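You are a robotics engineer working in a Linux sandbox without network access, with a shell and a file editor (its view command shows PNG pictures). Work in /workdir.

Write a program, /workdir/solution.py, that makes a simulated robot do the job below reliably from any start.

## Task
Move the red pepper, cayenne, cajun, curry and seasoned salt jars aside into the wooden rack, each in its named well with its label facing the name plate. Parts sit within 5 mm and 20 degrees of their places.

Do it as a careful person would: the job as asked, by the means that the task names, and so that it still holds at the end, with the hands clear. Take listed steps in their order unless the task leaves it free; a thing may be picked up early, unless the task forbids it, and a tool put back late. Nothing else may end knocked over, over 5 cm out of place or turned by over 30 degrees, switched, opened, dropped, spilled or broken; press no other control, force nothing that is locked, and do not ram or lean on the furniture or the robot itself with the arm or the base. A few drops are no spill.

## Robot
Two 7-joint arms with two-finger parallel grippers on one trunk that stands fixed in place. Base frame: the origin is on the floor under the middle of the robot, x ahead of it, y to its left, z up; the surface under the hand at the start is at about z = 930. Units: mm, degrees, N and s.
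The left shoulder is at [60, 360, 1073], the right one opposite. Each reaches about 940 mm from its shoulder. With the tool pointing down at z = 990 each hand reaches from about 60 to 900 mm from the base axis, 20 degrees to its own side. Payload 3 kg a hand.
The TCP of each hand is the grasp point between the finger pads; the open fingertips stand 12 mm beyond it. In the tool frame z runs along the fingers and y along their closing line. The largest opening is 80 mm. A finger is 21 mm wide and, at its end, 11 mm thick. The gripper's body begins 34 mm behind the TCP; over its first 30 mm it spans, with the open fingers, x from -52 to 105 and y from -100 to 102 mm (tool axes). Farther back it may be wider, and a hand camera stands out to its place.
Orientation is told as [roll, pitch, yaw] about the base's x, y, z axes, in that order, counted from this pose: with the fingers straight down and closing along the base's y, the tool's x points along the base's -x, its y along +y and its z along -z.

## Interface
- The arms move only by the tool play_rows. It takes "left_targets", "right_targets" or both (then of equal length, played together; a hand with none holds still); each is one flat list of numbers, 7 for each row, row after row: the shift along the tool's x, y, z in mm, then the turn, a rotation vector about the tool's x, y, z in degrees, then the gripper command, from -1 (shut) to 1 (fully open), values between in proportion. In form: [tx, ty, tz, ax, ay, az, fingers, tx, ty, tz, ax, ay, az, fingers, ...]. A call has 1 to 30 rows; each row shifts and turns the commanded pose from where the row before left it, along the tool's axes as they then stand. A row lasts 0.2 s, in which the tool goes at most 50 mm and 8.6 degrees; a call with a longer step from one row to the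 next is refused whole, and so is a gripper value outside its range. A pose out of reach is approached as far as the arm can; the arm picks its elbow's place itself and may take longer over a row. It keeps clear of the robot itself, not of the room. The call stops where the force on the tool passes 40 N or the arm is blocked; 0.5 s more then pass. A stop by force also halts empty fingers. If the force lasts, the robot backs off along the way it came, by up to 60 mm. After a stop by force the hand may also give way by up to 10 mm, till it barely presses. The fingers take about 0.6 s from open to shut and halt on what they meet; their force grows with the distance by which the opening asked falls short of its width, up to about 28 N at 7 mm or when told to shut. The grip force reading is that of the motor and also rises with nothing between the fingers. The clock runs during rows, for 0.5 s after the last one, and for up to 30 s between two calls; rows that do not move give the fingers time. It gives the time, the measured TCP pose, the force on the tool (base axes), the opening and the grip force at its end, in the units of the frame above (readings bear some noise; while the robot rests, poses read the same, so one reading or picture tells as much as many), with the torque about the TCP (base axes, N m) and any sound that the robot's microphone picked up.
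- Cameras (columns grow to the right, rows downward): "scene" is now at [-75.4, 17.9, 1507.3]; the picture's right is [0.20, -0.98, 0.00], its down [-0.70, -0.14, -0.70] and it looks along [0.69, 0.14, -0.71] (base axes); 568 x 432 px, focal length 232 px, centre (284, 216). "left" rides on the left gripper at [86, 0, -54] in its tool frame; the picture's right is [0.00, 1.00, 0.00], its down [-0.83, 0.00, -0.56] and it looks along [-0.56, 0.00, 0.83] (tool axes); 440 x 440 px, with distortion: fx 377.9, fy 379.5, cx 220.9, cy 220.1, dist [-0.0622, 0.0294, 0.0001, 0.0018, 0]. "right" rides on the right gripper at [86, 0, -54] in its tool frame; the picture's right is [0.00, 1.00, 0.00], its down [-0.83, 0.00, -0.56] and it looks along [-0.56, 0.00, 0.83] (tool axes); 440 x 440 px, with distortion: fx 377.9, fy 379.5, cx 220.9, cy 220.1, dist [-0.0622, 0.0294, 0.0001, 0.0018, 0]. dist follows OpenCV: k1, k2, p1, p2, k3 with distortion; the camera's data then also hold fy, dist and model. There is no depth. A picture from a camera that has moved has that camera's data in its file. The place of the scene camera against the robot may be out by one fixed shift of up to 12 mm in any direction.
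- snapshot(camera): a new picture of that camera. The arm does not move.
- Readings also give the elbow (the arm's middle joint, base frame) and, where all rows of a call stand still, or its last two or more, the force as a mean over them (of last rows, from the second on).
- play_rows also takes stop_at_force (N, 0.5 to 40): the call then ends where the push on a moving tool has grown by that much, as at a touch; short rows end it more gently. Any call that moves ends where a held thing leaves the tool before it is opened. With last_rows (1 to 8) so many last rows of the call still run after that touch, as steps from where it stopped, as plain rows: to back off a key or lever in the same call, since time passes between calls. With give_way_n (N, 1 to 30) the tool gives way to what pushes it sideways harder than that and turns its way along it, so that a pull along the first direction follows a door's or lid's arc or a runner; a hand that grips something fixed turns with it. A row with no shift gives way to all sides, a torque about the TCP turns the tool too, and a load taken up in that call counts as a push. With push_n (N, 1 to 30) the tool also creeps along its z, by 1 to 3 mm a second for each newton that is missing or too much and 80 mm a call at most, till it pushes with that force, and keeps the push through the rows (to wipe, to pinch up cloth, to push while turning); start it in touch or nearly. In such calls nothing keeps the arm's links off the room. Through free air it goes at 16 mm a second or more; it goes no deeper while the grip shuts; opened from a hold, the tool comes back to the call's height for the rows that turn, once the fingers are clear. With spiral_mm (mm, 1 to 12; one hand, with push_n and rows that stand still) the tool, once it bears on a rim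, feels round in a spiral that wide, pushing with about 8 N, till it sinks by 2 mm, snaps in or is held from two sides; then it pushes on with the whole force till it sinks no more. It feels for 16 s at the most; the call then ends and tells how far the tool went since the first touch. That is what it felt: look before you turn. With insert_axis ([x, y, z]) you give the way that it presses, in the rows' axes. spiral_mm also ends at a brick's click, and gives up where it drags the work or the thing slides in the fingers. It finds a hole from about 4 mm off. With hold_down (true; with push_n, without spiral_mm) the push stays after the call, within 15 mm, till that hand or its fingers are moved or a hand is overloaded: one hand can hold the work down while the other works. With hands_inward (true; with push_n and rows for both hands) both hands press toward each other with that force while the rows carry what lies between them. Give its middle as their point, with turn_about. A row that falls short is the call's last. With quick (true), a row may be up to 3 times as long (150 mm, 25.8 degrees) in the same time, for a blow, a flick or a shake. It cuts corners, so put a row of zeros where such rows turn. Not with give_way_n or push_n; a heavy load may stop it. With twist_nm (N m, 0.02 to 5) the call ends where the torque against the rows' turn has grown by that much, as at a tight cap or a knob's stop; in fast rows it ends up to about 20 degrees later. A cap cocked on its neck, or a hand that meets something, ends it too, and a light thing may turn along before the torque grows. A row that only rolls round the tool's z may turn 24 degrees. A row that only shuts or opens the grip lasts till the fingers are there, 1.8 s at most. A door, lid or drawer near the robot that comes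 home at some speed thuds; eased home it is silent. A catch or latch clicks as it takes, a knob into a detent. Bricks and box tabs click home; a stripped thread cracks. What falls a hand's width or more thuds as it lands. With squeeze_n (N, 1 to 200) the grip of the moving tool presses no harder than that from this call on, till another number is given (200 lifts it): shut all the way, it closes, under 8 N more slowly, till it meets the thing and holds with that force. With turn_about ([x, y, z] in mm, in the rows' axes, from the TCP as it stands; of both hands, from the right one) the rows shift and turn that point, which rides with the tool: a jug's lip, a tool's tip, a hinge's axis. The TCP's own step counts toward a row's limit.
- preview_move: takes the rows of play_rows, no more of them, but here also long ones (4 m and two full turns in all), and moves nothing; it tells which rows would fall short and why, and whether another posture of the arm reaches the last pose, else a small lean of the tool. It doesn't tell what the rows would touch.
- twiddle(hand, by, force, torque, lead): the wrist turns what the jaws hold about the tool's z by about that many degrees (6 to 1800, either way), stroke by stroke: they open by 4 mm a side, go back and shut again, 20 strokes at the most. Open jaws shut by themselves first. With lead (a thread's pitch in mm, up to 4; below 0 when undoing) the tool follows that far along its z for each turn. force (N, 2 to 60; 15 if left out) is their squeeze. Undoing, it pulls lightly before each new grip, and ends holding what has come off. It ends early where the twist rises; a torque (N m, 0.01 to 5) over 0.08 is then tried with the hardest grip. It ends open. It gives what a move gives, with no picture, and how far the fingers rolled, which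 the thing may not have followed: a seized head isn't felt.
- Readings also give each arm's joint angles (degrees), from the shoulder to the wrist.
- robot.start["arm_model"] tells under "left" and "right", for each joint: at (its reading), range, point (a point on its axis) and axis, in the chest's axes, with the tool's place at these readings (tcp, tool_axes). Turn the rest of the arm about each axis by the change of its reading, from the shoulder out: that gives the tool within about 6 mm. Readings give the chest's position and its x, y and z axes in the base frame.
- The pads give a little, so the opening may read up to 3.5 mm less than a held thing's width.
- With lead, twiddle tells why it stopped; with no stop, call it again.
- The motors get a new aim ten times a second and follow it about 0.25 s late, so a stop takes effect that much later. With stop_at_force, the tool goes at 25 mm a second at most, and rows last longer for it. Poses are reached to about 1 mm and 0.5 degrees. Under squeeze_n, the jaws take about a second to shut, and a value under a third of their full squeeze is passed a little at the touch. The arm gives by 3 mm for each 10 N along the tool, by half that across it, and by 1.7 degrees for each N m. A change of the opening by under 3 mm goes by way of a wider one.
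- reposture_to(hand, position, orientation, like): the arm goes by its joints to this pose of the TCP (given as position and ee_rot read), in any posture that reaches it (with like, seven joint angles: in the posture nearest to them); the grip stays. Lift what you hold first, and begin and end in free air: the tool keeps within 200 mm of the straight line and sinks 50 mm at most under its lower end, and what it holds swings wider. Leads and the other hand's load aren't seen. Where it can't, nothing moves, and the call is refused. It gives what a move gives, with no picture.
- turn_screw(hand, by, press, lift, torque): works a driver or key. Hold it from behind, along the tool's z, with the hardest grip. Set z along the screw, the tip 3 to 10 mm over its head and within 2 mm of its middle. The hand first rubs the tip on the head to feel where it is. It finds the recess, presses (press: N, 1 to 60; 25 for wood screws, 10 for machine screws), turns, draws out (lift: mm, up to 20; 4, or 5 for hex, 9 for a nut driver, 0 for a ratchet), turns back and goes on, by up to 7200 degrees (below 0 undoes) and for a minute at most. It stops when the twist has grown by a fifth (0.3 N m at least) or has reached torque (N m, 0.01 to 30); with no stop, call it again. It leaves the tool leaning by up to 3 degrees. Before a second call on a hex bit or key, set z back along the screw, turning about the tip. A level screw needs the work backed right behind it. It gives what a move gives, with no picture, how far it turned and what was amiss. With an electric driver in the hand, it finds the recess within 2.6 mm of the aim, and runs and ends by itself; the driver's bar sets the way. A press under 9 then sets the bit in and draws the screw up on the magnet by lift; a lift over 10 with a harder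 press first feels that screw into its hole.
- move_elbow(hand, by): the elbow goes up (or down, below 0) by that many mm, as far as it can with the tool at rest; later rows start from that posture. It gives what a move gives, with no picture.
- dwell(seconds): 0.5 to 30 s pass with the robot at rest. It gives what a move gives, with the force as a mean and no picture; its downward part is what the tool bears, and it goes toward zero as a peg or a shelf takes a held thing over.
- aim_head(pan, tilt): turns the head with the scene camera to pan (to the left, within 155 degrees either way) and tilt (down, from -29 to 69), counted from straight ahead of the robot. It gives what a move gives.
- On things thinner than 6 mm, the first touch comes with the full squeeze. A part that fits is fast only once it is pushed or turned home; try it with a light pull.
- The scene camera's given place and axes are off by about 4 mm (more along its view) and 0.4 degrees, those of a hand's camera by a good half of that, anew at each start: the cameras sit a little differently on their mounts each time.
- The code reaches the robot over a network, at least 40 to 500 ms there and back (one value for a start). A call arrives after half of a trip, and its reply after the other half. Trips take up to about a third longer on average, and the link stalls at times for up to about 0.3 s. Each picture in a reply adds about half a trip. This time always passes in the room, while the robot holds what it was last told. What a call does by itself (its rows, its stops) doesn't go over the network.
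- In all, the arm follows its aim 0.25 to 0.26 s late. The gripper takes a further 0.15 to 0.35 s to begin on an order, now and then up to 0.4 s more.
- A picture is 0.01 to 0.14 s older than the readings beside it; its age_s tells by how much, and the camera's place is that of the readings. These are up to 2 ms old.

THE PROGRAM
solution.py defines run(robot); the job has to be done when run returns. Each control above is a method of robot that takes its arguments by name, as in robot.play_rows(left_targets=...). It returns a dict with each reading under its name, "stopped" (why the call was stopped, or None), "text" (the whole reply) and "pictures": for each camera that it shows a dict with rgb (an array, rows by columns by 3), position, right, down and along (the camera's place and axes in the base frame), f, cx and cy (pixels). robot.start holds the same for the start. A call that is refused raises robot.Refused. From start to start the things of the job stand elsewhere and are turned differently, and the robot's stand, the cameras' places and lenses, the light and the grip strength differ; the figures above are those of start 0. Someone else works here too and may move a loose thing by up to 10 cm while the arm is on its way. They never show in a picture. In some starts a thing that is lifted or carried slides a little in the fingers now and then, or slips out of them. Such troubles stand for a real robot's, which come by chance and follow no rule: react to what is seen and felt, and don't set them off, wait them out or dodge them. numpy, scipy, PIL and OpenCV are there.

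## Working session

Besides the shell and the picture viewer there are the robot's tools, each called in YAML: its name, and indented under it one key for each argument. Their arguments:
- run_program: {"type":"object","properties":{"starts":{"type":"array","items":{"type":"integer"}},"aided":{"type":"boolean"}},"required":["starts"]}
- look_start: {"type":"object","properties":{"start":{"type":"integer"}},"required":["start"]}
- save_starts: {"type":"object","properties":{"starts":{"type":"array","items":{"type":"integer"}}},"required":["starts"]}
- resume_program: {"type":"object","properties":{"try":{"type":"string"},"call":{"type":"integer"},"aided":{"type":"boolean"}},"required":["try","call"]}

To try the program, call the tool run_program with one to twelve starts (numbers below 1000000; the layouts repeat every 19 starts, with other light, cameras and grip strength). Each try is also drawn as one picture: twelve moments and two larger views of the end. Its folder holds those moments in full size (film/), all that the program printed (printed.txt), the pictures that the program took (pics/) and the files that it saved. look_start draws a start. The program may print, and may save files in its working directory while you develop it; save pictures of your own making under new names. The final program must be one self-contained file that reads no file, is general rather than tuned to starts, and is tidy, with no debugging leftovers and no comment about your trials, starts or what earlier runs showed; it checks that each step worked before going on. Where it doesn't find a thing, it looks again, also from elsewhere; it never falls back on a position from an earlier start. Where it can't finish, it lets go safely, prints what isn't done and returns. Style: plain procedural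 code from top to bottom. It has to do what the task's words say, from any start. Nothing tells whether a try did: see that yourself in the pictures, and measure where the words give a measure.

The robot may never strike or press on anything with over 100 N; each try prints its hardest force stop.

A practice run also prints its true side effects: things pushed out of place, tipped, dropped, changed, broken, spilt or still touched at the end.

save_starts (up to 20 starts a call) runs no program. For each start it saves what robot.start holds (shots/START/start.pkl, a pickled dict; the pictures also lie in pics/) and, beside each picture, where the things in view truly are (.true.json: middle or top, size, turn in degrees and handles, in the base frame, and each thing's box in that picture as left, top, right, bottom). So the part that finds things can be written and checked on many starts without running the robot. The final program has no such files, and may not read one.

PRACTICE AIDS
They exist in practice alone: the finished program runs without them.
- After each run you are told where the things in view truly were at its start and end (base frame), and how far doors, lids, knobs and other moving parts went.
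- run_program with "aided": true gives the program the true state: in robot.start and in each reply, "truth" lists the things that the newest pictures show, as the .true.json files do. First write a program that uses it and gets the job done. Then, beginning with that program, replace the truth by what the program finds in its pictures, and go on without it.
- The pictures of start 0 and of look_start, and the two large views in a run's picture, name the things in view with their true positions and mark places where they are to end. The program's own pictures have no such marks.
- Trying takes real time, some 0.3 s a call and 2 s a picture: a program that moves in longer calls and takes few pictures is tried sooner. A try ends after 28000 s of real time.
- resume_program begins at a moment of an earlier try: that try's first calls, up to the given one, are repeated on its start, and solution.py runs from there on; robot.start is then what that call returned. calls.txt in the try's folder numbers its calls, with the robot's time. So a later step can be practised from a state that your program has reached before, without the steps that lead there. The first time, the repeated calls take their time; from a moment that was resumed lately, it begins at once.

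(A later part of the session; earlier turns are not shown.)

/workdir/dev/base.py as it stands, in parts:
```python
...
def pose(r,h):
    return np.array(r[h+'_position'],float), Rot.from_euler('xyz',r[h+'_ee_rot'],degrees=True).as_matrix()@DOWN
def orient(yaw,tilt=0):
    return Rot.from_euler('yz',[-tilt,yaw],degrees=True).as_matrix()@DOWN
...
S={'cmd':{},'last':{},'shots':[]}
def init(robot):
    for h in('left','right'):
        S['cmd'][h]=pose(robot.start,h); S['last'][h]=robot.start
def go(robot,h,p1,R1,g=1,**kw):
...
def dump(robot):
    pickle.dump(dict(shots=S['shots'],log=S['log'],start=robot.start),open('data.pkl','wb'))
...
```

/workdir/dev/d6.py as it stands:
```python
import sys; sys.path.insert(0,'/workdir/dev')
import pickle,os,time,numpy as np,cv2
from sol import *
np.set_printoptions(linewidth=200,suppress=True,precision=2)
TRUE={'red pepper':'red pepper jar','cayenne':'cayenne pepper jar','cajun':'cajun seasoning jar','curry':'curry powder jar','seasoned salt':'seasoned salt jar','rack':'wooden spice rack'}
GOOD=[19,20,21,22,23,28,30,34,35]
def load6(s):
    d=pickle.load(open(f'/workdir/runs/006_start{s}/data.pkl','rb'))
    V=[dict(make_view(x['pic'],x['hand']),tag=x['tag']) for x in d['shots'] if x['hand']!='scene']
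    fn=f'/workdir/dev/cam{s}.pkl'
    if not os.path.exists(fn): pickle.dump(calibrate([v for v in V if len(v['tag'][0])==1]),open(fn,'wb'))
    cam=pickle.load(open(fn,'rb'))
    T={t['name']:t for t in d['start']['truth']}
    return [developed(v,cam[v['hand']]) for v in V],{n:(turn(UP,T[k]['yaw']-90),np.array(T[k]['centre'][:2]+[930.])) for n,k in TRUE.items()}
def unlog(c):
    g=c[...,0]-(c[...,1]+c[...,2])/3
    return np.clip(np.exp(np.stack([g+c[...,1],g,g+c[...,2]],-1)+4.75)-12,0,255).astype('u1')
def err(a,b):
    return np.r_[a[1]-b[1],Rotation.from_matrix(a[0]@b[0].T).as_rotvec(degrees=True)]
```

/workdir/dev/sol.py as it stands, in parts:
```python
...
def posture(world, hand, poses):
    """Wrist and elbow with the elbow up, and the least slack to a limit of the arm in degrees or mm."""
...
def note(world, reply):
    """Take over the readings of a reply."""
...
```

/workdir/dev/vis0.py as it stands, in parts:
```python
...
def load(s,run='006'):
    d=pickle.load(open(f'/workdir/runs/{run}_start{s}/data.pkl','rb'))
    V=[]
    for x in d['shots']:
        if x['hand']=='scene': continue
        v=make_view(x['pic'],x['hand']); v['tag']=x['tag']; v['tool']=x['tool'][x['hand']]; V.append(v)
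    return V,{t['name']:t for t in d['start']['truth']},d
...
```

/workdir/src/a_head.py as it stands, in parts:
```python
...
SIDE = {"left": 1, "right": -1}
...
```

run_program:
  starts: [38,39,40,41]
  aided: true

```text
start 38: the program ran to its end; ended at 407 s after 207 calls; force stops 0; side effects: none; picture: runs/007_start38/film.png
truly, at the start (base frame, mm): wooden spice rack middle [370.0, 195.0, 943.0], turned 73.0 degrees; red pepper jar middle [530.0, 147.0, 982.0], turned 158.0 degrees; cayenne pepper jar middle [572.0, 315.0, 982.0], turned -66.0 degrees; cajun seasoning jar middle [653.0, 139.0, 980.0], turned 55.0 degrees; curry powder jar middle [686.0, -2.0, 985.0], turned 88.0 degrees; seasoned salt jar middle [623.0, -119.0, 965.0], turned -75.0 degrees; cayenne pepper jar lid middle [572.0, 315.0, 1029.0], turned -66.0 degrees; curry powder jar lid middle [686.0, -2.0, 1036.0], turned 88.0 degrees; balsamic vinegar bottle cap middle [786.0, 45.0, 1187.0], turned -93.0 degrees; seasoned salt jar cap middle [623.0, -119.0, 998.0], turned -75.0 degrees; dijon mustard bottle cap middle [728.0, -116.0, 1045.0], turned -89.0 degrees; stone ground mustard bottle cap middle [726.0, -190.0, 1086.0], turned -92.0 degrees; white wine vinegar bottle cap middle [791.0, 109.0, 1188.0], turned -85.0 degrees; red pepper jar lid middle [530.0, 147.0, 1029.0], turned 158.0 degrees; cajun seasoning jar lid middle [653.0, 139.0, 1027.0], turned 55.0 degrees; dijon mustard bottle middle [728.0, -116.0, 991.0], turned -89.0 degrees
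truly, at the end (base frame, mm): wooden spice rack middle [370.0, 195.0, 943.0], turned 73.0 degrees; red pepper jar middle [315.0, 49.0, 990.0], turned 73.0 degrees; cayenne pepper jar middle [337.0, 119.0, 990.0], turned 72.0 degrees; cajun seasoning jar middle [357.0, 187.0, 988.0], turned 73.0 degrees; curry powder jar middle [378.0, 255.0, 993.0], turned 73.0 degrees; seasoned salt jar middle [402.0, 335.0, 973.0], turned 73.0 degrees; seasoned salt jar cap middle [402.0, 335.0, 1006.0], turned 73.0 degrees; curry powder jar lid middle [378.0, 255.0, 1044.0], turned 73.0 degrees
truly, parts that move: grinder head turns from 0 (shut) to 360 (open) degrees: -0 at the start, -0 to -0 on the way, -0 at the end
d butter block [749.0, 258.0, 949.0] -> [751.0, 259.0, 986.0] tilt 0
   [#190] TRUTH moved butter block [751.0, 259.0, 986.0] -> [749.0, 258.0, 949.0] tilt 0
   [#191] TRUTH moved butter block [749.0, 258.0, 949.0] -> [751.0, 259.0, 986.0] tilt 0
   [#191] TRUTH moved butter block [751.0, 259.0, 986.0] -> [749.0, 258.0, 949.0] tilt 0
   [#192] TRUTH moved butter block [749.0, 258.0, 949.0] -> [751.0, 259.0, 986.0] tilt 0
   [#192] TRUTH moved butter block [751.0, 259.0, 986.0] -> [749.0, 258.0, 949.0] tilt 0
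   [#193] TRUTH moved butter block [749.0, 258.0, 949.0] -> [751.0, 259.0, 986.0] tilt 0
   [#193] TRUTH moved butter block [751.0, 259.0, 986.0] -> [749.0, 258.0, 949.0] tilt 0
   [#194] TRUTH moved butter block [749.0, 258.0, 949.0] -> [751.0, 259.0, 986.0] tilt 0
   [#194] TRUTH moved butter block [751.0, 259.0, 986.0] -> [749.0, 258.0, 949.0] tilt 0
   [#195] TRUTH moved butter block [749.0, 258.0, 949.0] -> [751.0, 259.0, 986.0] tilt 0
   [#195] TRUTH moved butter block [751.0, 259.0, 986.0] -> [749.0, 258.0, 949.0] tilt 0
   [#196] TRUTH moved butter block [749.0, 258.0, 949.0] -> [751.0, 259.0, 986.0] tilt 0
   [#196] TRUTH moved butter block [751.0, 259.0, 986.0] -> [749.0, 258.0, 949.0] tilt 0
   [#197] TRUTH moved butter block [749.0, 258.0, 949.0] -> [751.0, 259.0, 986.0] tilt 0
   [#197] TRUTH moved butter block [751.0, 259.0, 986.0] -> [749.0, 258.0, 949.0] tilt 0
seasoned salt down at [-0.1 -0.4 11.9]
   [#198] TRUTH moved seasoned salt jar [403.0, 335.0, 983.0] -> [402.0, 335.0, 973.0] tilt 0
   [#198] TRUTH moved butter block [749.0, 258.0, 949.0] -> [751.0, 259.0, 986.0] tilt 0
   [#198] TRUTH moved butter block [751.0, 259.0, 986.0] -> [749.0, 258.0, 949.0] tilt 0
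   [#199] TRUTH moved butter block [749.0, 258.0, 949.0] -> [751.0, 259.0, 986.0] tilt 0
   [#199] TRUTH moved butter block [751.0, 259.0, 986.0] -> [749.0, 258.0, 949.0] tilt 0
   [#200] TRUTH moved butter block [749.0, 258.0, 949.0] -> [751.0, 259.0, 986.0] tilt 0
   [#200] TRUTH moved butter block [751.0, 259.0, 986.0] -> [749.0, 258.0, 949.0] tilt 0
   [#201] TRUTH moved butter block [749.0, 258.0, 949.0] -> [751.0, 259.0, 986.0] tilt 0
   [#201] TRUTH moved butter block [751.0, 259.0, 986.0] -> [749.0, 258.0, 949.0] tilt 0
[#201 t=391] plan seasoned salt 0.3 left [ 402.   335.  1010.9 -112.5   12. ] [403.  335.5 936. ]
   [#203] move_elbow None | head pan, tilt: [12.7, 45.5]
   [#205] move_elbow None | head pan, tilt: [12.7, 45.5]
calls 207 pictures 66 sim 407.0 cpu 27

start 39: the program ran to its end; ended at 548 s after 260 calls; force stops 0; side effects: none; picture: runs/007_start39/film.png
truly, at the start (base frame, mm): wooden spice rack middle [479.0, 318.0, 943.0], turned 47.0 degrees; red pepper jar middle [687.0, -263.0, 982.0], turned -37.0 degrees; cayenne pepper jar middle [652.0, 45.0, 982.0], turned 44.0 degrees; cajun seasoning jar middle [833.0, -453.0, 980.0], turned -87.0 degrees; curry powder jar middle [737.0, -389.0, 985.0], turned 165.0 degrees; seasoned salt jar middle [452.0, -40.0, 965.0], turned -46.0 degrees; red pepper jar lid middle [687.0, -263.0, 1029.0], turned -37.0 degrees; seasoned salt jar cap middle [452.0, -40.0, 998.0], turned -46.0 degrees; dijon mustard bottle cap middle [778.0, -216.0, 1045.0], turned -89.0 degrees; stone ground mustard bottle cap middle [776.0, -290.0, 1086.0], turned -92.0 degrees; cayenne pepper jar lid middle [652.0, 45.0, 1029.0], turned 44.0 degrees; dijon mustard bottle middle [778.0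, -216.0, 991.0], turned -89.0 degrees; stone ground mustard bottle middle [776.0, -290.0, 1011.0], turned -92.0 degrees; curry powder jar lid middle [737.0, -389.0, 1036.0], turned 165.0 degrees; balsamic vinegar bottle cap middle [836.0, -55.0, 1187.0], turned -93.0 degrees; butter block middle [801.0, 159.0, 986.0], turned -91.0 degrees
truly, at the end (base frame, mm): wooden spice rack middle [479.0, 318.0, 943.0], turned 47.0 degrees; red pepper jar middle [364.0, 210.0, 990.0], turned 47.0 degrees; cayenne pepper jar middle [415.0, 263.0, 990.0], turned 47.0 degrees; cajun seasoning jar middle [465.0, 315.0, 988.0], turned 47.0 degrees; curry powder jar middle [512.0, 368.0, 993.0], turned 47.0 degrees; seasoned salt jar middle [570.0, 430.0, 973.0], turned 48.0 degrees; curry powder jar lid middle [512.0, 368.0, 1044.0], turned 47.0 degrees; cajun seasoning jar lid middle [465.0, 315.0, 1035.0], turned 47.0 degrees; seasoned salt jar cap middle [570.0, 430.0, 1006.0], turned 48.0 degrees; cayenne pepper jar lid middle [415.0, 263.0, 1037.0], turned 47.0 degrees; red pepper jar lid middle [364.0, 210.0, 1037.0], turned 47.0 degrees
truly, parts that move: grinder head turns from 0 (shut) to 360 (open) degrees: -0 at the start, -0 to -0 on the way, -0 at the end
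159.0, 986.0] -> [799.0, 158.0, 949.0] tilt 0
   [#245] TRUTH moved butter block [799.0, 158.0, 949.0] -> [801.0, 159.0, 986.0] tilt 0
   [#245] TRUTH moved butter block [801.0, 159.0, 986.0] -> [799.0, 158.0, 949.0] tilt 0
   [#246] TRUTH moved butter block [799.0, 158.0, 949.0] -> [801.0, 159.0, 986.0] tilt 0
   [#246] TRUTH moved butter block [801.0, 159.0, 986.0] -> [799.0, 158.0, 949.0] tilt 0
   [#247] TRUTH moved butter block [799.0, 158.0, 949.0] -> [801.0, 159.0, 986.0] tilt 0
   [#247] TRUTH moved butter block [801.0, 159.0, 986.0] -> [799.0, 158.0, 949.0] tilt 0
   [#248] TRUTH moved butter block [799.0, 158.0, 949.0] -> [801.0, 159.0, 986.0] tilt 0
   [#248] TRUTH moved butter block [801.0, 159.0, 986.0] -> [799.0, 158.0, 949.0] tilt 0
   [#249] TRUTH moved butter block [799.0, 158.0, 949.0] -> [801.0, 159.0, 986.0] tilt 0
   [#249] TRUTH moved butter block [801.0, 159.0, 986.0] -> [799.0, 158.0, 949.0] tilt 0
   [#250] TRUTH moved butter block [799.0, 158.0, 949.0] -> [801.0, 159.0, 986.0] tilt 0
   [#250] TRUTH moved butter block [801.0, 159.0, 986.0] -> [799.0, 158.0, 949.0] tilt 0
   [#251] TRUTH moved butter block [799.0, 158.0, 949.0] -> [801.0, 159.0, 986.0] tilt 0
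   [#251] TRUTH moved butter block [801.0, 159.0, 986.0] -> [799.0, 158.0, 949.0] tilt 0
   [#252] TRUTH moved butter block [799.0, 158.0, 949.0] -> [801.0, 159.0, 986.0] tilt 0
   [#252] TRUTH moved butter block [801.0, 159.0, 986.0] -> [799.0, 158.0, 949.0] tilt 0
seasoned salt down at [0.5 0.3 2.2]
   [#253] TRUTH moved butter block [799.0, 158.0, 949.0] -> [801.0, 159.0, 986.0] tilt 0
   [#253] TRUTH moved butter block [801.0, 159.0, 986.0] -> [799.0, 158.0, 949.0] tilt 0
   [#254] TRUTH moved butter block [799.0, 158.0, 949.0] -> [801.0, 159.0, 986.0] tilt 0
   [#254] TRUTH moved butter block [801.0, 159.0, 986.0] -> [799.0, 158.0, 949.0] tilt 0
   [#255] TRUTH moved butter block [799.0, 158.0, 949.0] -> [801.0, 159.0, 986.0] tilt 0
   [#255] TRUTH moved butter block [801.0, 159.0, 986.0] -> [799.0, 158.0, 949.0] tilt 0
   [#256] TRUTH moved butter block [799.0, 158.0, 949.0] -> [801.0, 159.0, 986.0] tilt 0
   [#256] TRUTH moved butter block [801.0, 159.0, 986.0] -> [799.0, 158.0, 949.0] tilt 0
[#256 t=538] plan seasoned salt 0.3 left [ 570.   430.  1010.9 -127.5   12. ] [570.3 429.8 936. ]
   [#257] TRUTH moved butter block [799.0, 158.0, 949.0] -> [801.0, 159.0, 986.0] tilt 0
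   [#260] move_elbow None | head pan, tilt: [7.8, 43.5]
calls 260 pictures 76 sim 548.4 cpu 37

start 40: the program ran to its end; ended at 313 s after 161 calls; force stops 0; side effects: none; picture: runs/007_start40/film.png
truly, at the start (base frame, mm): wooden spice rack middle [681.0, 400.0, 943.0], turned 77.0 degrees; red pepper jar middle [824.0, 19.0, 982.0], turned 7.0 degrees; cayenne pepper jar middle [597.0, 131.0, 982.0], turned 177.0 degrees; cajun seasoning jar middle [693.0, 51.0, 980.0], turned -162.0 degrees; curry powder jar middle [805.0, 148.0, 985.0], turned 26.0 degrees; seasoned salt jar middle [453.0, 59.0, 965.0], turned 131.0 degrees; seasoned salt jar cap middle [453.0, 59.0, 998.0], turned 131.0 degrees; cayenne pepper jar lid middle [597.0, 131.0, 1029.0], turned 177.0 degrees; cajun seasoning jar lid middle [693.0, 51.0, 1027.0], turned -162.0 degrees; dijon mustard bottle cap middle [828.0, -65.0, 1045.0], turned -89.0 degrees; red pepper jar lid middle [824.0, 19.0, 1029.0], turned 7.0 degrees; stone ground mustard bottle middle [827.0, -140.0, 1011.0], turned -92.0 degrees; dijon mustard bottle middle [828.0, -65.0, 991.0], turned -89.0 degrees; curry powder jar lid middle [805.0, 148.0, 1036.0], turned 26.0 degrees; balsamic vinegar bottle cap middle [886.0, 96.0, 1187.0], turned -93.0 degrees
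truly, at the end (base frame, mm): wooden spice rack middle [681.0, 400.0, 943.0], turned 77.0 degrees; red pepper jar middle [824.0, 19.0, 982.0], turned 7.0 degrees; cayenne pepper jar middle [653.0, 320.0, 990.0], turned 77.0 degrees; cajun seasoning jar middle [663.0, 99.0, 980.0], turned 177.0 degrees; curry powder jar middle [686.0, 462.0, 993.0], turned 77.0 degrees; seasoned salt jar middle [704.0, 542.0, 973.0], turned 77.0 degrees; curry powder jar lid middle [686.0, 462.0, 1044.0], turned 77.0 degrees; seasoned salt jar cap middle [704.0, 542.0, 1006.0], turned 77.0 degrees
0, 949.0] -> [851.0, 309.0, 986.0] tilt 0
   [#147] TRUTH moved butter block [851.0, 309.0, 986.0] -> [849.0, 308.0, 949.0] tilt 0
   [#148] TRUTH moved butter block [849.0, 308.0, 949.0] -> [851.0, 309.0, 986.0] tilt 0
   [#148] TRUTH moved butter block [851.0, 309.0, 986.0] -> [849.0, 308.0, 949.0] tilt 0
   [#149] TRUTH moved butter block [849.0, 308.0, 949.0] -> [851.0, 309.0, 986.0] tilt 0
   [#149] TRUTH moved butter block [851.0, 309.0, 986.0] -> [849.0, 308.0, 949.0] tilt 0
   [#150] TRUTH moved butter block [849.0, 308.0, 949.0] -> [851.0, 309.0, 986.0] tilt 0
   [#150] TRUTH moved butter block [851.0, 309.0, 986.0] -> [849.0, 308.0, 949.0] tilt 0
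   [#151] TRUTH moved butter block [849.0, 308.0, 949.0] -> [851.0, 309.0, 986.0] tilt 0
   [#151] TRUTH moved butter block [851.0, 309.0, 986.0] -> [849.0, 308.0, 949.0] tilt 0
   [#152] TRUTH moved butter block [849.0, 308.0, 949.0] -> [851.0, 309.0, 986.0] tilt 0
   [#152] TRUTH moved butter block [851.0, 309.0, 986.0] -> [849.0, 308.0, 949.0] tilt 0
   [#153] TRUTH moved butter block [849.0, 308.0, 949.0] -> [851.0, 309.0, 986.0] tilt 0
   [#153] TRUTH moved butter block [851.0, 309.0, 986.0] -> [849.0, 308.0, 949.0] tilt 0
seasoned salt down at [-0.2  0.3  2.3]
   [#154] TRUTH moved butter block [849.0, 308.0, 949.0] -> [851.0, 309.0, 986.0] tilt 0
   [#154] TRUTH moved butter block [851.0, 309.0, 986.0] -> [849.0, 308.0, 949.0] tilt 0
   [#155] TRUTH moved butter block [849.0, 308.0, 949.0] -> [851.0, 309.0, 986.0] tilt 0
   [#155] TRUTH moved butter block [851.0, 309.0, 986.0] -> [849.0, 308.0, 949.0] tilt 0
   [#156] TRUTH moved butter block [849.0, 308.0, 949.0] -> [851.0, 309.0, 986.0] tilt 0
   [#156] TRUTH moved butter block [851.0, 309.0, 986.0] -> [849.0, 308.0, 949.0] tilt 0
   [#157] TRUTH moved butter block [849.0, 308.0, 949.0] -> [851.0, 309.0, 986.0] tilt 0
   [#157] TRUTH moved butter block [851.0, 309.0, 986.0] -> [849.0, 308.0, 949.0] tilt 0
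[#157 t=303] plan seasoned salt 0.3 left [ 704.   542.  1010.9 -105.    12. ] [704.1 542.4 936. ]
   [#158] TRUTH moved butter block [849.0, 308.0, 949.0] -> [851.0, 309.0, 986.0] tilt 0
   [#158] TRUTH moved butter block [851.0, 309.0, 986.0] -> [849.0, 308.0, 949.0] tilt 0
   [#159] TRUTH moved butter block [849.0, 308.0, 949.0] -> [851.0, 309.0, 986.0] tilt 0
   [#159] TRUTH moved butter block [851.0, 309.0, 986.0] -> [849.0, 308.0, 949.0] tilt 0
   [#161] move_elbow None | head pan, tilt: [18.8, 40.7]
calls 161 pictures 58 sim 313.0 cpu 28

start 41: the program ran to its end; ended at 451 s after 212 calls; force stops 0; side effects: none; picture: runs/007_start41/film.png
truly, at the start (base frame, mm): wooden spice rack middle [502.0, 352.0, 943.0], turned 7.0 degrees; red pepper jar middle [551.0, 9.0, 982.0], turned 89.0 degrees; cayenne pepper jar middle [600.0, 198.0, 982.0], turned 143.0 degrees; cajun seasoning jar middle [690.0, 58.0, 980.0], turned -18.0 degrees; curry powder jar middle [714.0, -358.0, 985.0], turned -171.0 degrees; seasoned salt jar middle [691.0, -146.0, 965.0], turned 152.0 degrees; red pepper jar lid middle [551.0, 9.0, 1029.0], turned 89.0 degrees; seasoned salt jar cap middle [691.0, -146.0, 998.0], turned 152.0 degrees; cayenne pepper jar lid middle [600.0, 198.0, 1029.0], turned 143.0 degrees; stone ground mustard bottle cap middle [776.0, -190.0, 1086.0], turned -92.0 degrees; cajun seasoning jar lid middle [690.0, 58.0, 1027.0], turned -18.0 degrees; dijon mustard bottle cap middle [778.0, -116.0, 1045.0], turned -89.0 degrees; stone ground mustard bottle middle [776.0, -190.0, 1011.0], turned -92.0 degrees; dijon mustard bottle middle [778.0, -116.0, 991.0], turned -89.0 degrees; balsamic vinegar bottle cap middle [836.0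, 45.0, 1187.0], turned -93.0 degrees; butter block middle [801.0, 259.0, 986.0], turned -91.0 degrees
truly, at the end (base frame, mm): wooden spice rack middle [502.0, 352.0, 943.0], turned 7.0 degrees; red pepper jar middle [345.0, 341.0, 990.0], turned 7.0 degrees; cayenne pepper jar middle [419.0, 350.0, 990.0], turned 6.0 degrees; cajun seasoning jar middle [690.0, 58.0, 980.0], turned -19.0 degrees; curry powder jar middle [561.0, 368.0, 993.0], turned 7.0 degrees; seasoned salt jar middle [643.0, 380.0, 973.0], turned 7.0 degrees; cayenne pepper jar lid middle [419.0, 350.0, 1037.0], turned 6.0 degrees; red pepper jar lid middle [345.0, 341.0, 1037.0], turned 7.0 degrees; curry powder jar lid middle [561.0, 368.0, 1044.0], turned 7.0 degrees; seasoned salt jar cap middle [643.0, 380.0, 1006.0], turned 7.0 degrees
truly, parts that move: grinder head turns from 0 (shut) to 360 (open) degrees: -0 at the start, -0 to -0 on the way, -0 at the end
.0, 949.0] -> [801.0, 259.0, 986.0] tilt 0
   [#199] TRUTH moved butter block [801.0, 259.0, 986.0] -> [799.0, 258.0, 949.0] tilt 0
   [#199] move_elbow None | head pan, tilt: [5.1, 43.4]
   [#200] TRUTH moved butter block [799.0, 258.0, 949.0] -> [801.0, 259.0, 986.0] tilt 0
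   [#200] TRUTH moved butter block [801.0, 259.0, 986.0] -> [799.0, 258.0, 949.0] tilt 0
   [#201] TRUTH moved butter block [799.0, 258.0, 949.0] -> [801.0, 259.0, 986.0] tilt 0
   [#201] TRUTH moved butter block [801.0, 259.0, 986.0] -> [799.0, 258.0, 949.0] tilt 0
   [#202] TRUTH moved butter block [799.0, 258.0, 949.0] -> [801.0, 259.0, 986.0] tilt 0
   [#202] TRUTH moved butter block [801.0, 259.0, 986.0] -> [799.0, 258.0, 949.0] tilt 0
   [#203] TRUTH moved butter block [799.0, 258.0, 949.0] -> [801.0, 259.0, 986.0] tilt 0
   [#203] TRUTH moved butter block [801.0, 259.0, 986.0] -> [799.0, 258.0, 949.0] tilt 0
   [#204] TRUTH moved butter block [799.0, 258.0, 949.0] -> [801.0, 259.0, 986.0] tilt 0
   [#204] TRUTH moved butter block [801.0, 259.0, 986.0] -> [799.0, 258.0, 949.0] tilt 0
   [#205] TRUTH moved butter block [799.0, 258.0, 949.0] -> [801.0, 259.0, 986.0] tilt 0
   [#205] TRUTH moved butter block [801.0, 259.0, 986.0] -> [799.0, 258.0, 949.0] tilt 0
seasoned salt down at [-0.3  1.1  2.3]
   [#206] TRUTH moved butter block [799.0, 258.0, 949.0] -> [801.0, 259.0, 986.0] tilt 0
   [#206] TRUTH moved butter block [801.0, 259.0, 986.0] -> [799.0, 258.0, 949.0] tilt 0
   [#207] TRUTH moved butter block [799.0, 258.0, 949.0] -> [801.0, 259.0, 986.0] tilt 0
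   [#207] TRUTH moved butter block [801.0, 259.0, 986.0] -> [799.0, 258.0, 949.0] tilt 0
   [#208] TRUTH moved butter block [799.0, 258.0, 949.0] -> [801.0, 259.0, 986.0] tilt 0
   [#208] TRUTH moved butter block [801.0, 259.0, 986.0] -> [799.0, 258.0, 949.0] tilt 0
   [#209] TRUTH moved butter block [799.0, 258.0, 949.0] -> [801.0, 259.0, 986.0] tilt 0
   [#209] TRUTH moved butter block [801.0, 259.0, 986.0] -> [799.0, 258.0, 949.0] tilt 0
[#209 t=442] plan seasoned salt 0.4 left [ 643.   380.  1010.9 -142.5   12. ] [643.8 379.  936. ]
   [#210] TRUTH moved butter block [799.0, 258.0, 949.0] -> [801.0, 259.0, 986.0] tilt 0
   [#210] TRUTH moved butter block [801.0, 259.0, 986.0] -> [799.0, 258.0, 949.0] tilt 0
   [#211] TRUTH moved butter block [799.0, 258.0, 949.0] -> [801.0, 259.0, 986.0] tilt 0
   [#211] TRUTH moved butter block [801.0, 259.0, 986.0] -> [799.0, 258.0, 949.0] tilt 0
calls 212 pictures 68 sim 451.4 cpu 29
```

```bash
cd /workdir; for s in 38 40 41; do echo == $s; grep -v "butter" runs/007_start$s/printed.txt | cut -c1-190 | head -70; done; ls -la runs/007_start38 | head
```

```text
== 38
[#78 t=122] plan red pepper 0.6 right [ 530.   147.  1025.   127.5    0. ] [315.3  48.6 936. ]
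   [#80] move_elbow None | head pan, tilt: [12.7, 45.5]
[#81 t=145] plan red pepper 0.6 right [ 530.   147.  1025.   127.5    0. ] [315.3  48.6 936. ]
   [#84] move_elbow None | head pan, tilt: [12.7, 45.5]
red pepper down at [0.4 1.4 2.1]
[#100 t=183] plan red pepper 0.2 right [ 315.    49.  1034.9  195.    12. ] [315.3  48.6 936. ]
   [#102] move_elbow None | head pan, tilt: [12.7, 45.5]
[#103 t=188] plan cayenne 1.1 left [ 572.  315. 1025. -105.    0.] [336.4 117.4 936. ]
   [#106] move_elbow None | head pan, tilt: [12.7, 45.5]
   [#108] move_elbow None | head pan, tilt: [12.7, 45.5]
[#109 t=202] plan cayenne 1.1 left [ 572.  315. 1025. -105.    0.] [336.4 117.4 936. ]
   [#118] move_elbow None | head pan, tilt: [12.7, 45.5]
cayenne down at [ 0.5 -0.2  1.8]
[#128 t=241] plan cayenne 0.3 left [ 337.   119.  1034.9 -112.5   12. ] [336.4 117.4 936. ]
   [#130] move_elbow None | head pan, tilt: [12.7, 45.5]
[#131 t=246] plan cajun 1.1 left [ 653.  139. 1022.   30.    0.] [357.4 186.3 936. ]
[#133 t=251] plan cajun 1.1 left [ 653.  139. 1022.   30.    0.] [357.4 186.3 936. ]
cajun down at [0.5 0.4 2.5]
[#150 t=283] plan cajun 0.3 left [ 357.   187.  1031.9 -105.    12. ] [357.4 186.3 936. ]
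   [#152] move_elbow None | head pan, tilt: [12.7, 45.5]
   [#154] move_elbow None | head pan, tilt: [12.7, 45.5]
[#155 t=298] plan curry 0.9 right [ 686.    -2.  1032.    67.5    0. ] [378.5 255.2 936. ]
   [#157] move_elbow None | head pan, tilt: [12.7, 45.5]
[#158 t=304] plan curry 0.9 right [ 686.    -2.  1032.    67.5    0. ] [378.5 255.2 936. ]
   [#167] move_elbow None | head pan, tilt: [12.7, 45.5]
curry down at [-0.3 -0.4  1.9]
[#177 t=341] plan curry 0.1 right [ 378.  255. 1040.   75.    0.] [378.5 255.2 936. ]
[#179 t=346] plan seasoned salt 2.2 right [ 623.  -119.  1002.9  -37.5   12. ] [403.  335.5 936. ]
   [#181] move_elbow None | head pan, tilt: [12.7, 45.5]
[#182 t=352] plan seasoned salt 2.2 right [ 623.  -119.  1002.9  -37.5   12. ] [403.  335.5 936. ]
seasoned salt down at [-0.1 -0.4 11.9]
   [#198] TRUTH moved seasoned salt jar [403.0, 335.0, 983.0] -> [402.0, 335.0, 973.0] tilt 0
[#201 t=391] plan seasoned salt 0.3 left [ 402.   335.  1010.9 -112.5   12. ] [403.  335.5 936. ]
   [#203] move_elbow None | head pan, tilt: [12.7, 45.5]
   [#205] move_elbow None | head pan, tilt: [12.7, 45.5]
calls 207 pictures 66 sim 407.0 cpu 27
== 40
[#78 t=121] plan red pepper inf None None None
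   [#80] move_elbow None | head pan, tilt: [18.8, 40.7]
[#81 t=145] plan red pepper inf None None None
[#81 t=145] plan cayenne 0.6 left [ 597.  131. 1025.    0.    0.] [652.8 320.3 936. ]
[#83 t=149] plan cayenne 0.6 left [ 597.  131. 1025.    0.    0.] [652.8 320.3 936. ]
cayenne down at [-0.  -0.6  1.8]
[#99 t=180] plan cayenne 0.2 left [ 653.   320.  1034.9 -135.    12. ] [652.8 320.3 936. ]
[#101 t=184] plan cajun 0.8 left [ 693.    51.  1023.9   22.5   12. ] [669.  390.4 936. ]
[#103 t=188] plan cajun 0.8 left [ 693.    51.  1023.9   22.5   12. ] [669.  390.4 936. ]
   [#111] play_rows stopped in row 9 (left hand): the held thing left the tool; the commanded pose is now the measured one | stopped in row 9 (left hand): the held thing left the tool; the c
cajun: the cajun jar is no longer in the fingers
[#111 t=207] plan curry 1.6 left [ 805.   148.  1033.9  -22.5   12. ] [685.2 460.6 936. ]
[#113 t=210] plan curry 1.6 left [ 805.   148.  1033.9  -22.5   12. ] [685.2 460.6 936. ]
curry down at [0.6 1.1 2.5]
[#133 t=251] plan curry 0.2 left [ 686.   462.  1041.9 -120.    12. ] [685.2 460.6 936. ]
[#135 t=254] plan seasoned salt 1.2 left [ 453.    59.  1002.9  -82.5   12. ] [704.1 542.4 936. ]
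   [#137] move_elbow None | head pan, tilt: [18.8, 40.7]
[#138 t=261] plan seasoned salt 1.2 left [ 453.    59.  1002.9  -82.5   12. ] [704.1 542.4 936. ]
seasoned salt down at [-0.2  0.3  2.3]
[#157 t=303] plan seasoned salt 0.3 left [ 704.   542.  1010.9 -105.    12. ] [704.1 542.4 936. ]
   [#161] move_elbow None | head pan, tilt: [18.8, 40.7]
calls 161 pictures 58 sim 313.0 cpu 28
== 41
[#78 t=124] plan red pepper 0.7 right [ 551.     9.  1026.9  165.    12. ] [346.  342.4 936. ]
[#80 t=143] plan red pepper 0.7 right [ 551.     9.  1026.9  165.    12. ] [346.  342.4 936. ]
   [#83] move_elbow None | head pan, tilt: [5.1, 43.4]
red pepper down at [-1.2 -0.4  2. ]
[#99 t=183] plan red pepper 0.2 left [ 345.   341.  1034.9 -135.    12. ] [346.  342.4 936. ]
[#101 t=187] plan cayenne 0.7 left [ 600.   198.  1025.   -22.5    0. ] [417.5 351.2 936. ]
   [#104] move_elbow None | head pan, tilt: [5.1, 43.4]
   [#106] move_elbow None | head pan, tilt: [5.1, 43.4]
[#107 t=202] plan cayenne 0.7 left [ 600.   198.  1025.   -22.5    0. ] [417.5 351.2 936. ]
cayenne down at [ 0.4 -0.1  2. ]
[#126 t=240] plan cayenne 0.3 left [ 419.   350.  1033.     7.5    0. ] [417.5 351.2 936. ]
[#128 t=244] plan cajun 0.7 left [ 690.   58. 1022.  -15.    0.] [488.9 360.  936. ]
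[#131 t=257] plan cajun 0.7 left [ 690.   58. 1022.  -15.    0.] [488.9 360.  936. ]
   [#133] move_elbow None | head pan, tilt: [5.1, 43.4]
   [#142] play_rows stopped in row 8 (left hand): the held thing left the tool; the commanded pose is now the measured one | stopped in row 8 (left hand): the held thing left the tool; the c
cajun: the cajun jar is no longer in the fingers
[#142 t=284] plan curry 0.7 right [ 714. -358. 1032.   90.    0.] [410.   0. 930.]
[#145 t=294] plan curry 0.7 right [ 714. -358. 1032.   90.    0.] [410.   0. 930.]
curry down at [-0.1  1.2  0. ]
[#162 t=332] plan curry 0.9 left [ 410.     0.  1032.    22.5    0. ] [560.4 368.7 936. ]
   [#165] move_elbow None | head pan, tilt: [5.1, 43.4]
[#166 t=345] plan curry 0.9 left [ 410.     0.  1032.    22.5    0. ] [560.4 368.7 936. ]
curry down at [-0.2 -0.7  2.1]
[#182 t=378] plan curry 0.2 left [ 561.   368.  1041.9 -135.    12. ] [560.4 368.7 936. ]
[#184 t=381] plan seasoned salt 1.5 left [ 691.  -146.  1004.2    0.    24. ] [643.8 379.  936. ]
[#187 t=392] plan seasoned salt 1.5 left [ 691.  -146.  1004.2    0.    24. ] [643.8 379.  936. ]
   [#199] move_elbow None | head pan, tilt: [5.1, 43.4]
seasoned salt down at [-0.3  1.1  2.3]
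[#209 t=442] plan seasoned salt 0.4 left [ 643.   380.  1010.9 -142.5   12. ] [643.8 379.  936. ]
calls 212 pictures 68 sim 451.4 cpu 29
total 40556
drwxr-xr-x  4 agent agent     4096 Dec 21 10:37 .
drwxr-xr-x 23 agent agent     4096 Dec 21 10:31 ..
-rw-r--r--  1 agent agent     4328 Jan  1  1970 calls.txt
drwxr-xr-x  2 agent agent     4096 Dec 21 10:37 film
-rw-r--r--  1 agent agent  1703967 Jan  1  1970 film.png
-rw-r--r--  1 agent agent 39670563 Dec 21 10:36 log.pkl
drwxr-xr-x  2 agent agent     4096 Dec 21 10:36 pics
-rw-r--r--  1 agent agent    15341 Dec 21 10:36 printed.txt
-rw-r--r--  1 agent agent   105746 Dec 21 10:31 solution.py
```

```bash
cd /workdir/dev; cat > e4.py <<'E'
from d6 import *
L=pickle.load(open(f'/workdir/runs/{sys.argv[1]}/log.pkl','rb'))
w=dict(shoulder={k:np.array([60,360*v,1073.]) for k,v in SIDE.items()},arms={k:{} for k in SIDE})
np.set_printoptions(precision=1)
for n,key,kw,r in L['calls']:
    note(w,r)
    if not int(sys.argv[2])<=n<=int(sys.argv[3]): continue
    for h in SIDE:
        if h+'_position' in r and (kw.get('hand',h)==h) and (key!='play_rows' or not kw or w['arms'][h]['pose'][2]<1280):
            a=w['arms'][h]; W,E,sl=posture(w,h,a['pose'])
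            print(n,key[:5],h[0],r['time'],a['pose'],'op',a['opening'],'F',r[h+'_wrist_force'],'q',np.round(r[h+'_joint angles']).astype(int),'dE',(a['elbow']-E).round().astype(int),int(sl),kw)
if len(sys.argv)>4: print([r['text'] for n,k,kw,r in L['calls'] if n==int(sys.argv[4])][0])
E
python3 build.py; python3 e4.py 007_start41 126 146 142; python3 e4.py 007_start38 186 200
```

```text
127 play_ l 244.1 [ 507.9  373.4 1170.4 -165.     4.8] op 80.0 F [-0.3, 0.9, 0.5] q [  -1  -17   -2  122    1   80 -167] dE [ 1 -2 -1] 27 {}
127 play_ r 244.1 [ 369.8 -569.5 1300.4   -0.4   -0.1] op 79.1 F [0.9, -1.5, -0.6] q [ -9 -32 -17 114  -9  97 -24] dE [-30 -54  -7] 74 {}
129 play_ l 251.2 [ 369.3  570.6 1301.4   -0.2   -0.1] op 80.0 F [-0.4, -0.3, -0.6] q [-42 -30   5 114   2  96 -37] dE [ 10 -16  -1] 74 {}
129 play_ r 251.2 [ 369.9 -569.5 1300.4   -0.4   -0.1] op 79.1 F [-0.3, 0.2, -0.1] q [ -9 -32 -17 114  -9  97 -24] dE [-30 -54  -7] 74 {}
130 play_ l 256.6 [ 369.3  570.6 1301.4   -0.2   -0.1] op 80.0 F [-0.7, -0.5, -0.8] q [-42 -30   5 114   2  96 -37] dE [ 10 -16  -1] 74 {}
130 play_ r 256.6 [ 598.2   57.4 1162.2   -0.2    4.8] op 79.1 F [0.3, 1.1, 0.1] q [ 18  22  26  78 -13  78  45] dE [ 21 -24  -3] 55 {}
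132 play_ l 262.8 [ 369.3  570.5 1301.4   -0.2   -0.1] op 80.0 F [0.9, 0.4, 0.2] q [-42 -30   5 114   2  96 -37] dE [ 10 -16  -1] 74 {}
132 play_ r 262.8 [ 371.2 -569.4 1297.9    0.3    0.2] op 79.1 F [0.0, 0.5, -0.2] q [ -8 -32 -17 115  -9  96 -24] dE [-33 -62  -5] 74 {}
133 move_ r 263.8 [ 371.1 -569.3 1298.     0.3    0.3] op 79.1 F [0.9, -0.3, 0.0] q [ -8 -32 -17 115  -9  96 -24] dE [-32 -63  -4] 74 {'hand': 'right', 'by': 24.714884179467845}
134 play_ l 265.5 [ 369.3  570.5 1301.4   -0.2   -0.1] op 63.1 F [-1.1, 0.7, 0.1] q [-42 -30   5 114   2  96 -37] dE [ 10 -16  -1] 74 {}
134 play_ r 265.5 [ 371.2 -569.3 1298.     0.3    0.3] op 79.1 F [-0.4, 0.1, 0.2] q [ -8 -32 -17 115  -9  96 -24] dE [-33 -63  -5] 74 {}
135 play_ l 270.7 [ 693.7   60.  1079.9  -14.6    0.1] op 63.1 F [-0.4, -0.7, 0.3] q [ -5  34  42  77 -23  77  23] dE [ 33  58 -17] 55 {}
135 play_ r 270.7 [ 371.2 -569.2 1298.     0.3    0.3] op 79.1 F [0.5, 0.0, -0.3] q [ -8 -32 -17 115  -9  96 -24] dE [-32 -63  -5] 74 {}
136 play_ l 272.7 [ 688.9   57.8 1082.7  -15.1    0.1] op 63.1 F [-0.6, 0.5, 0.5] q [ -5  34  43  78 -23  77  23] dE [ 35  56 -12] 55 {}
136 play_ r 272.7 [ 371.1 -569.3 1298.     0.3    0.3] op 79.1 F [0.1, 0.5, 0.3] q [ -8 -32 -17 115  -9  96 -24] dE [-32 -63  -4] 74 {}
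138 play_ l 276.9 [ 689.2   58.2 1021.9  -15.1   -0.4] op 63.1 F [0.2, 1.0, -0.5] q [ -5  36  41  84 -24  70  24] dE [ 36  68 -13] 48 {'stop_at_force': 5}
139 play_ l 278.8 [ 690.1   57.5 1022.7  -15.1    0.1] op 63.1 F [-0.1, -0.1, 0.3] q [ -5  36  41  84 -24  70  24] dE [ 36  68 -13] 48 {'stop_at_force': 5}
140 play_ l 280.5 [ 690.1   57.6 1022.7  -15.1    0.1] op 47.2 F [-0.7, -0.3, 0.1] q [ -5  36  41  84 -24  70  24] dE [ 36  68 -13] 48 {}
140 play_ r 280.5 [ 371.2 -569.3 1298.     0.3    0.3] op 79.1 F [0.0, -0.6, 0.1] q [ -8 -32 -17 115  -9  96 -24] dE [-33 -63  -5] 74 {}
142 play_ l 283.5 [ 689.6   58.  1063.9  -15.1    0.3] op 0.0 F [-0.5, -0.2, 0.3] q [ -5  34  41  80 -22  74  22] dE [ 33  61 -13] 53 {}
142 play_ r 283.5 [ 371.1 -569.3 1298.     0.3    0.3] op 79.1 F [0.0, 0.7, 0.3] q [ -8 -32 -17 115  -9  96 -24] dE [-32 -63  -4] 74 {}
143 play_ l 290.5 [ 369.9  569.1 1299.7   -0.2    0.2] op 0.0 F [0.8, 0.6, -0.4] q [-41 -31   5 115   2  95 -37] dE [  9 -14   0] 74 {}
143 play_ r 290.5 [ 371.2 -569.2 1298.     0.3    0.3] op 79.1 F [0.1, -1.2, 0.3] q [ -8 -32 -17 115  -9  96 -24] dE [-32 -63  -5] 74 {}
144 play_ l 294.1 [ 370.1  568.9 1299.7   -0.2    0.2] op 0.0 F [0.0, 0.8, -0.4] q [-41 -31   5 115   2  95 -37] dE [  9 -14   0] 74 {}
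144 play_ r 294.1 [ 622.7 -357.1 1165.6    0.2    4.7] op 79.1 F [0.6, 0.5, 0.6] q [  2  -3  -2 109   0  69   0] dE [ 2 -3  2] 51 {}
146 play_ l 298.1 [ 370.   569.  1299.7   -0.2    0.2] op 0.0 F [-0.7, 1.2, 0.6] q [-41 -31   5 115   2  95 -37] dE [  9 -14   0] 74 {}
146 play_ r 298.1 [ 622.7 -357.2 1165.6    0.2    4.7] op 59.6 F [0.3, -0.2, 0.1] q [  2  -3  -2 109   0  69   0] dE [ 2 -3  2] 51 {}
time: 283.5
left_position: [689.6, 58.0, 1063.9]
left_ee_rot: [-0.1, -0.3, -15.1]
left_wrist_force: [-0.5, -0.2, 0.3]
left_mean force: [-0.17, -0.12, -0.15]
left_moment: [-0.02, -0.02, 0.0]
left_opening: 0.0
left_grip_force: 15.9
left_joint angles: [-5.0, 33.7, 41.4, 80.4, -22.4, 73.9, 22.5]
left_elbow: [290.6, 326.0, 1302.6]
right_position: [371.1, -569.3, 1298.0]
right_ee_rot: [0.2, -0.3, 0.3]
right_wrist_force: [0.0, 0.7, 0.3]
right_mean force: [0.24, 0.14, 0.07]
right_moment: [0.01, 0.01, 0.02]
right_opening: 79.1
right_grip_force: 0.0
right_joint angles: [-8.3, -32.3, -17.4, 114.8, -8.9, 96.1, -24.4]
right_elbow: [-46.1, -373.0, 1382.8]
left joints allow a turn about the tool's z of: [240.0, -100.0]
chest position: [0.0, 0.1, 1073.1]
chest axes: [[1.0, 0.0, 0.0], [0.0, 1.0, 0.0], [0.0, 0.0, 1.0]]
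head pan, tilt: [5.1, 43.4]
stopped in row 8 (left hand): the held thing left the tool; the commanded pose is now the measured one
186 play_ r 361.4 [ 623.  -118.6 1003.   -37.4   11.9] op 52.4 F [-0.7, 0.1, -0.1] q [-104  -20  127  114    7   48   57] dE [-29  69 -12] 30 {'stop_at_force': 5}
187 play_ l 363.6 [ 370.6  571.3 1298.2   -0.2    0. ] op 79.9 F [0.2, -0.3, -0.3] q [ -7 -32 -18 114 -10  96 -24] dE [-33  63  -7] 74 {}
187 play_ r 363.6 [ 623.  -118.8 1003.   -37.4   11.9] op 37.3 F [0.3, -0.3, 0.6] q [-104  -20  127  115    7   48   57] dE [-30  70 -12] 30 {}
189 play_ l 366.3 [ 370.6  571.3 1298.2   -0.2    0. ] op 79.9 F [-0.3, 0.4, -0.2] q [ -7 -32 -18 114 -10  96 -24] dE [-33  63  -7] 74 {}
189 play_ r 366.3 [ 622.5 -119.1 1045.2  -37.4   11.8] op 37.3 F [0.4, 0.6, -2.4] q [-101  -17  123  112    4   53   59] dE [-29  59  -8] 34 {}
190 play_ l 372.5 [ 370.7  571.3 1298.2   -0.2    0. ] op 79.9 F [0.4, 0.1, -0.2] q [ -7 -32 -18 114 -10  96 -24] dE [-33  63  -7] 74 {}
190 play_ r 372.5 [ 427.1  351.5 1044.7  110.3   12. ] op 37.3 F [0.5, 0.5, -2.6] q [-102  -55  141   48   41   79  -61] dE [-35  21 -16] 0 {}
191 play_ l 374.6 [ 370.7  571.4 1298.2   -0.2    0. ] op 79.9 F [0.1, 0.6, -1.7] q [ -7 -32 -18 114 -10  96 -24] dE [-33  63  -7] 74 {}
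191 play_ r 374.6 [ 402.6  333.8 1045.3  110.8   11.6] op 37.3 F [0.0, 0.4, -1.0] q [-94 -47 139  64  40  74 -64] dE [-54  35 -17] 24 {}
193 play_ l 377.0 [ 370.6  571.3 1298.2   -0.2    0. ] op 79.9 F [-0.3, 0.6, 0.1] q [ -7 -32 -18 114 -10  96 -24] dE [-33  63  -7] 74 {}
193 play_ r 377.0 [ 403.5  336.4 1033.8  110.8   12.1] op 37.3 F [0.5, -0.3, -2.2] q [-94 -48 139  64  41  72 -65] dE [-54  36 -20] 26 {}
194 play_ l 378.9 [ 370.6  571.3 1298.2   -0.2    0. ] op 79.9 F [-0.5, 0.3, -0.7] q [ -7 -32 -18 114 -10  96 -24] dE [-33  63  -7] 74 {}
194 play_ r 378.9 [ 402.4  335.4 1034.3  110.3   12.1] op 37.3 F [0.2, -1.1, -1.7] q [-94 -47 139  65  41  72 -64] dE [-54  35 -19] 27 {}
195 play_ l 380.8 [ 370.6  571.3 1298.2   -0.2    0. ] op 79.9 F [0.3, 0.6, 0.2] q [ -7 -32 -18 114 -10  96 -24] dE [-33  63  -7] 74 {}
195 play_ r 380.8 [ 402.3  336.1 1033.9  110.7   11.6] op 37.3 F [0.1, -0.6, -1.4] q [-94 -48 139  64  41  73 -64] dE [-53  35 -18] 25 {}
196 play_ l 382.6 [ 370.6  571.3 1298.2   -0.2    0. ] op 79.9 F [-0.7, 0.2, 0.0] q [ -7 -32 -18 114 -10  96 -24] dE [-33  63  -7] 74 {}
196 play_ r 382.6 [ 402.5  334.1 1033.8  110.8   12. ] op 37.3 F [0.0, -0.5, -1.9] q [-93 -47 139  66  41  71 -65] dE [-58  34 -15] 28 {}
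197 play_ r 384.7 [ 402.7  334.8 1020.9  110.7   12. ] op 37.3 F [-0.8, 0.5, -1.6] q [-93 -48 139  66  42  71 -65] dE [-59  38 -20] 30 {'stop_at_force': 4}
198 play_ l 386.2 [ 370.6  571.3 1298.2   -0.2    0. ] op 79.9 F [0.3, 0.1, 0.0] q [ -7 -32 -18 114 -10  96 -24] dE [-33  63  -7] 74 {}
198 play_ r 386.2 [ 402.8  334.8 1021.   110.7   12. ] op 45.9 F [0.6, 0.0, 0.1] q [-93 -48 139  66  42  71 -65] dE [-56  35 -20] 30 {}
199 play_ l 388.7 [ 370.6  571.3 1298.2   -0.2    0. ] op 79.9 F [-0.5, 0.9, 0.9] q [ -7 -32 -18 114 -10  96 -24] dE [-33  63  -7] 74 {}
199 play_ r 388.7 [ 407.3  322.8 1080.1  110.7   12. ] op 45.9 F [0.0, -0.1, -0.1] q [-93 -45 136  63  40  77 -64] dE [-53  35 -16] 23 {}
200 play_ l 390.6 [ 370.6  571.3 1298.2   -0.2    0. ] op 79.9 F [0.5, 0.0, 0.1] q [ -7 -32 -18 114 -10  96 -24] dE [-33  63  -7] 74 {}
200 play_ r 390.6 [ 407.2  322.8 1080.1  110.7   12. ] op 79.9 F [-0.9, -0.5, 0.3] q [-93 -45 136  63  40  77 -64] dE [-53  35 -16] 23 {}
```

View /workdir/runs/007_start38/film.png

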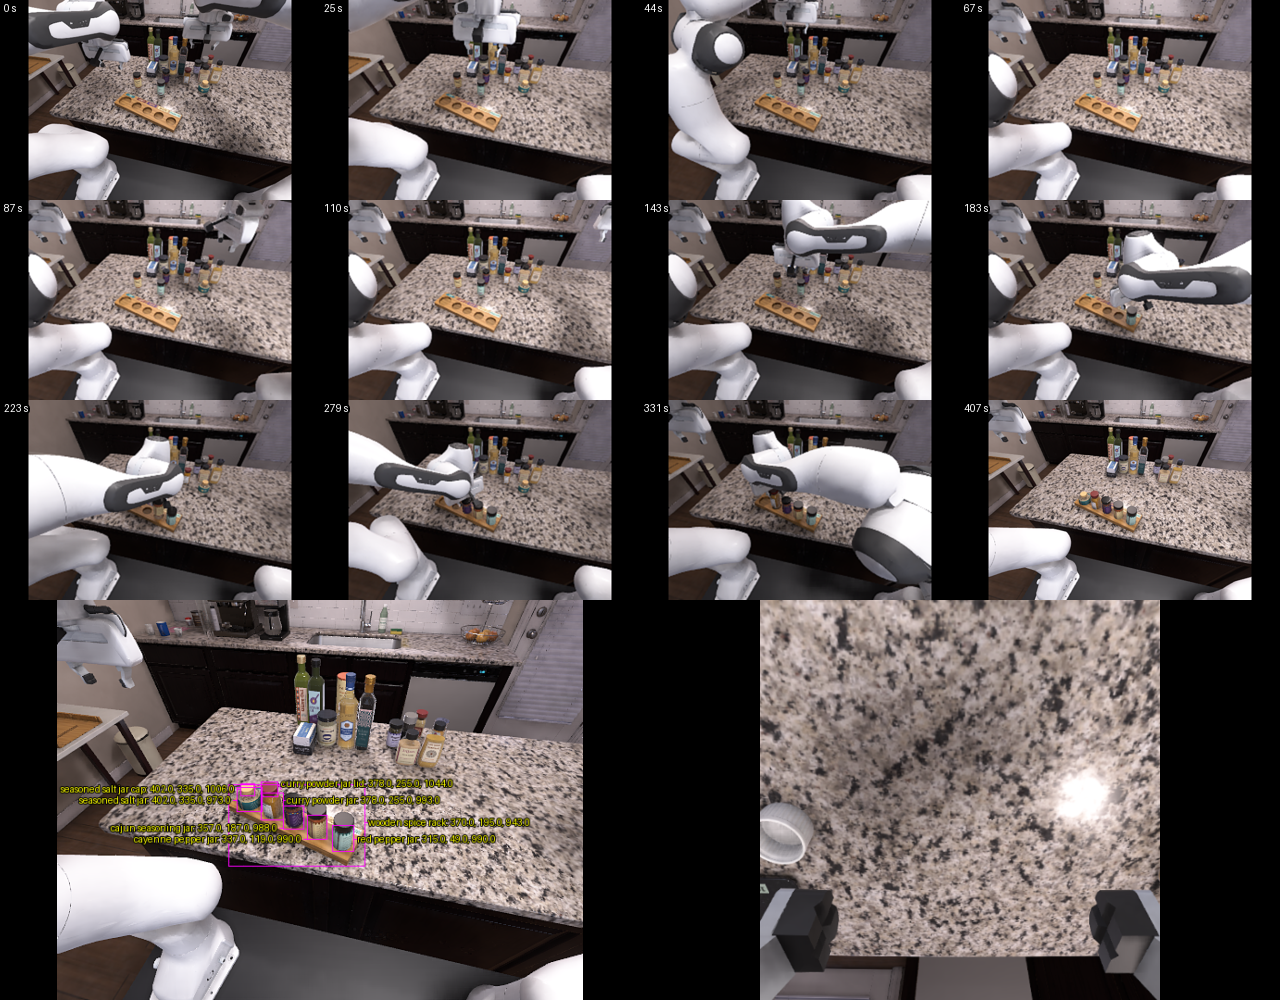

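```bash
cd /workdir; cat > solution.py <<'E'
exec(open('/dev/null').read()) if False else None
E
cat dev/base.py > solution.py; cat >> solution.py <<'E'
def run(robot):
    np.set_printoptions(precision=1,suppress=True,linewidth=200)
    init(robot); h='left'
    go(robot,h,[450,400,1200],orient(20,12))
    p,R=S['cmd'][h]; out={}
    for tag,step,kw,still in (('tiny',[.3,0,0],{},3),('z12',[0,0,12],{},3),('z12g',[0,0,12],dict(stop_at_force=8),3),('x60',[60,0,0],{},3),('x60s8',[60,0,0],{},8),('zero',[0,0,0],{},3)):
        E=[]
        for k in range(10):
            d=np.array(step)*(-1)**k
            rows=[list(R.T@d*w)+[0,0,0,1] for w in [.25,.5,.25]+[0]*still]
            r=robot.play_rows(left_targets=[float(v) for x in rows for v in x],**kw); p=p+d
            pm,Rm=pose(r,h); E.append(np.r_[pm-p,Rot.from_matrix(Rm@R.T).as_rotvec(degrees=True)])
        out[tag]=np.array(E)
    pickle.dump(out,open('out.pkl','wb'))
E
```

```text
(no output)
```

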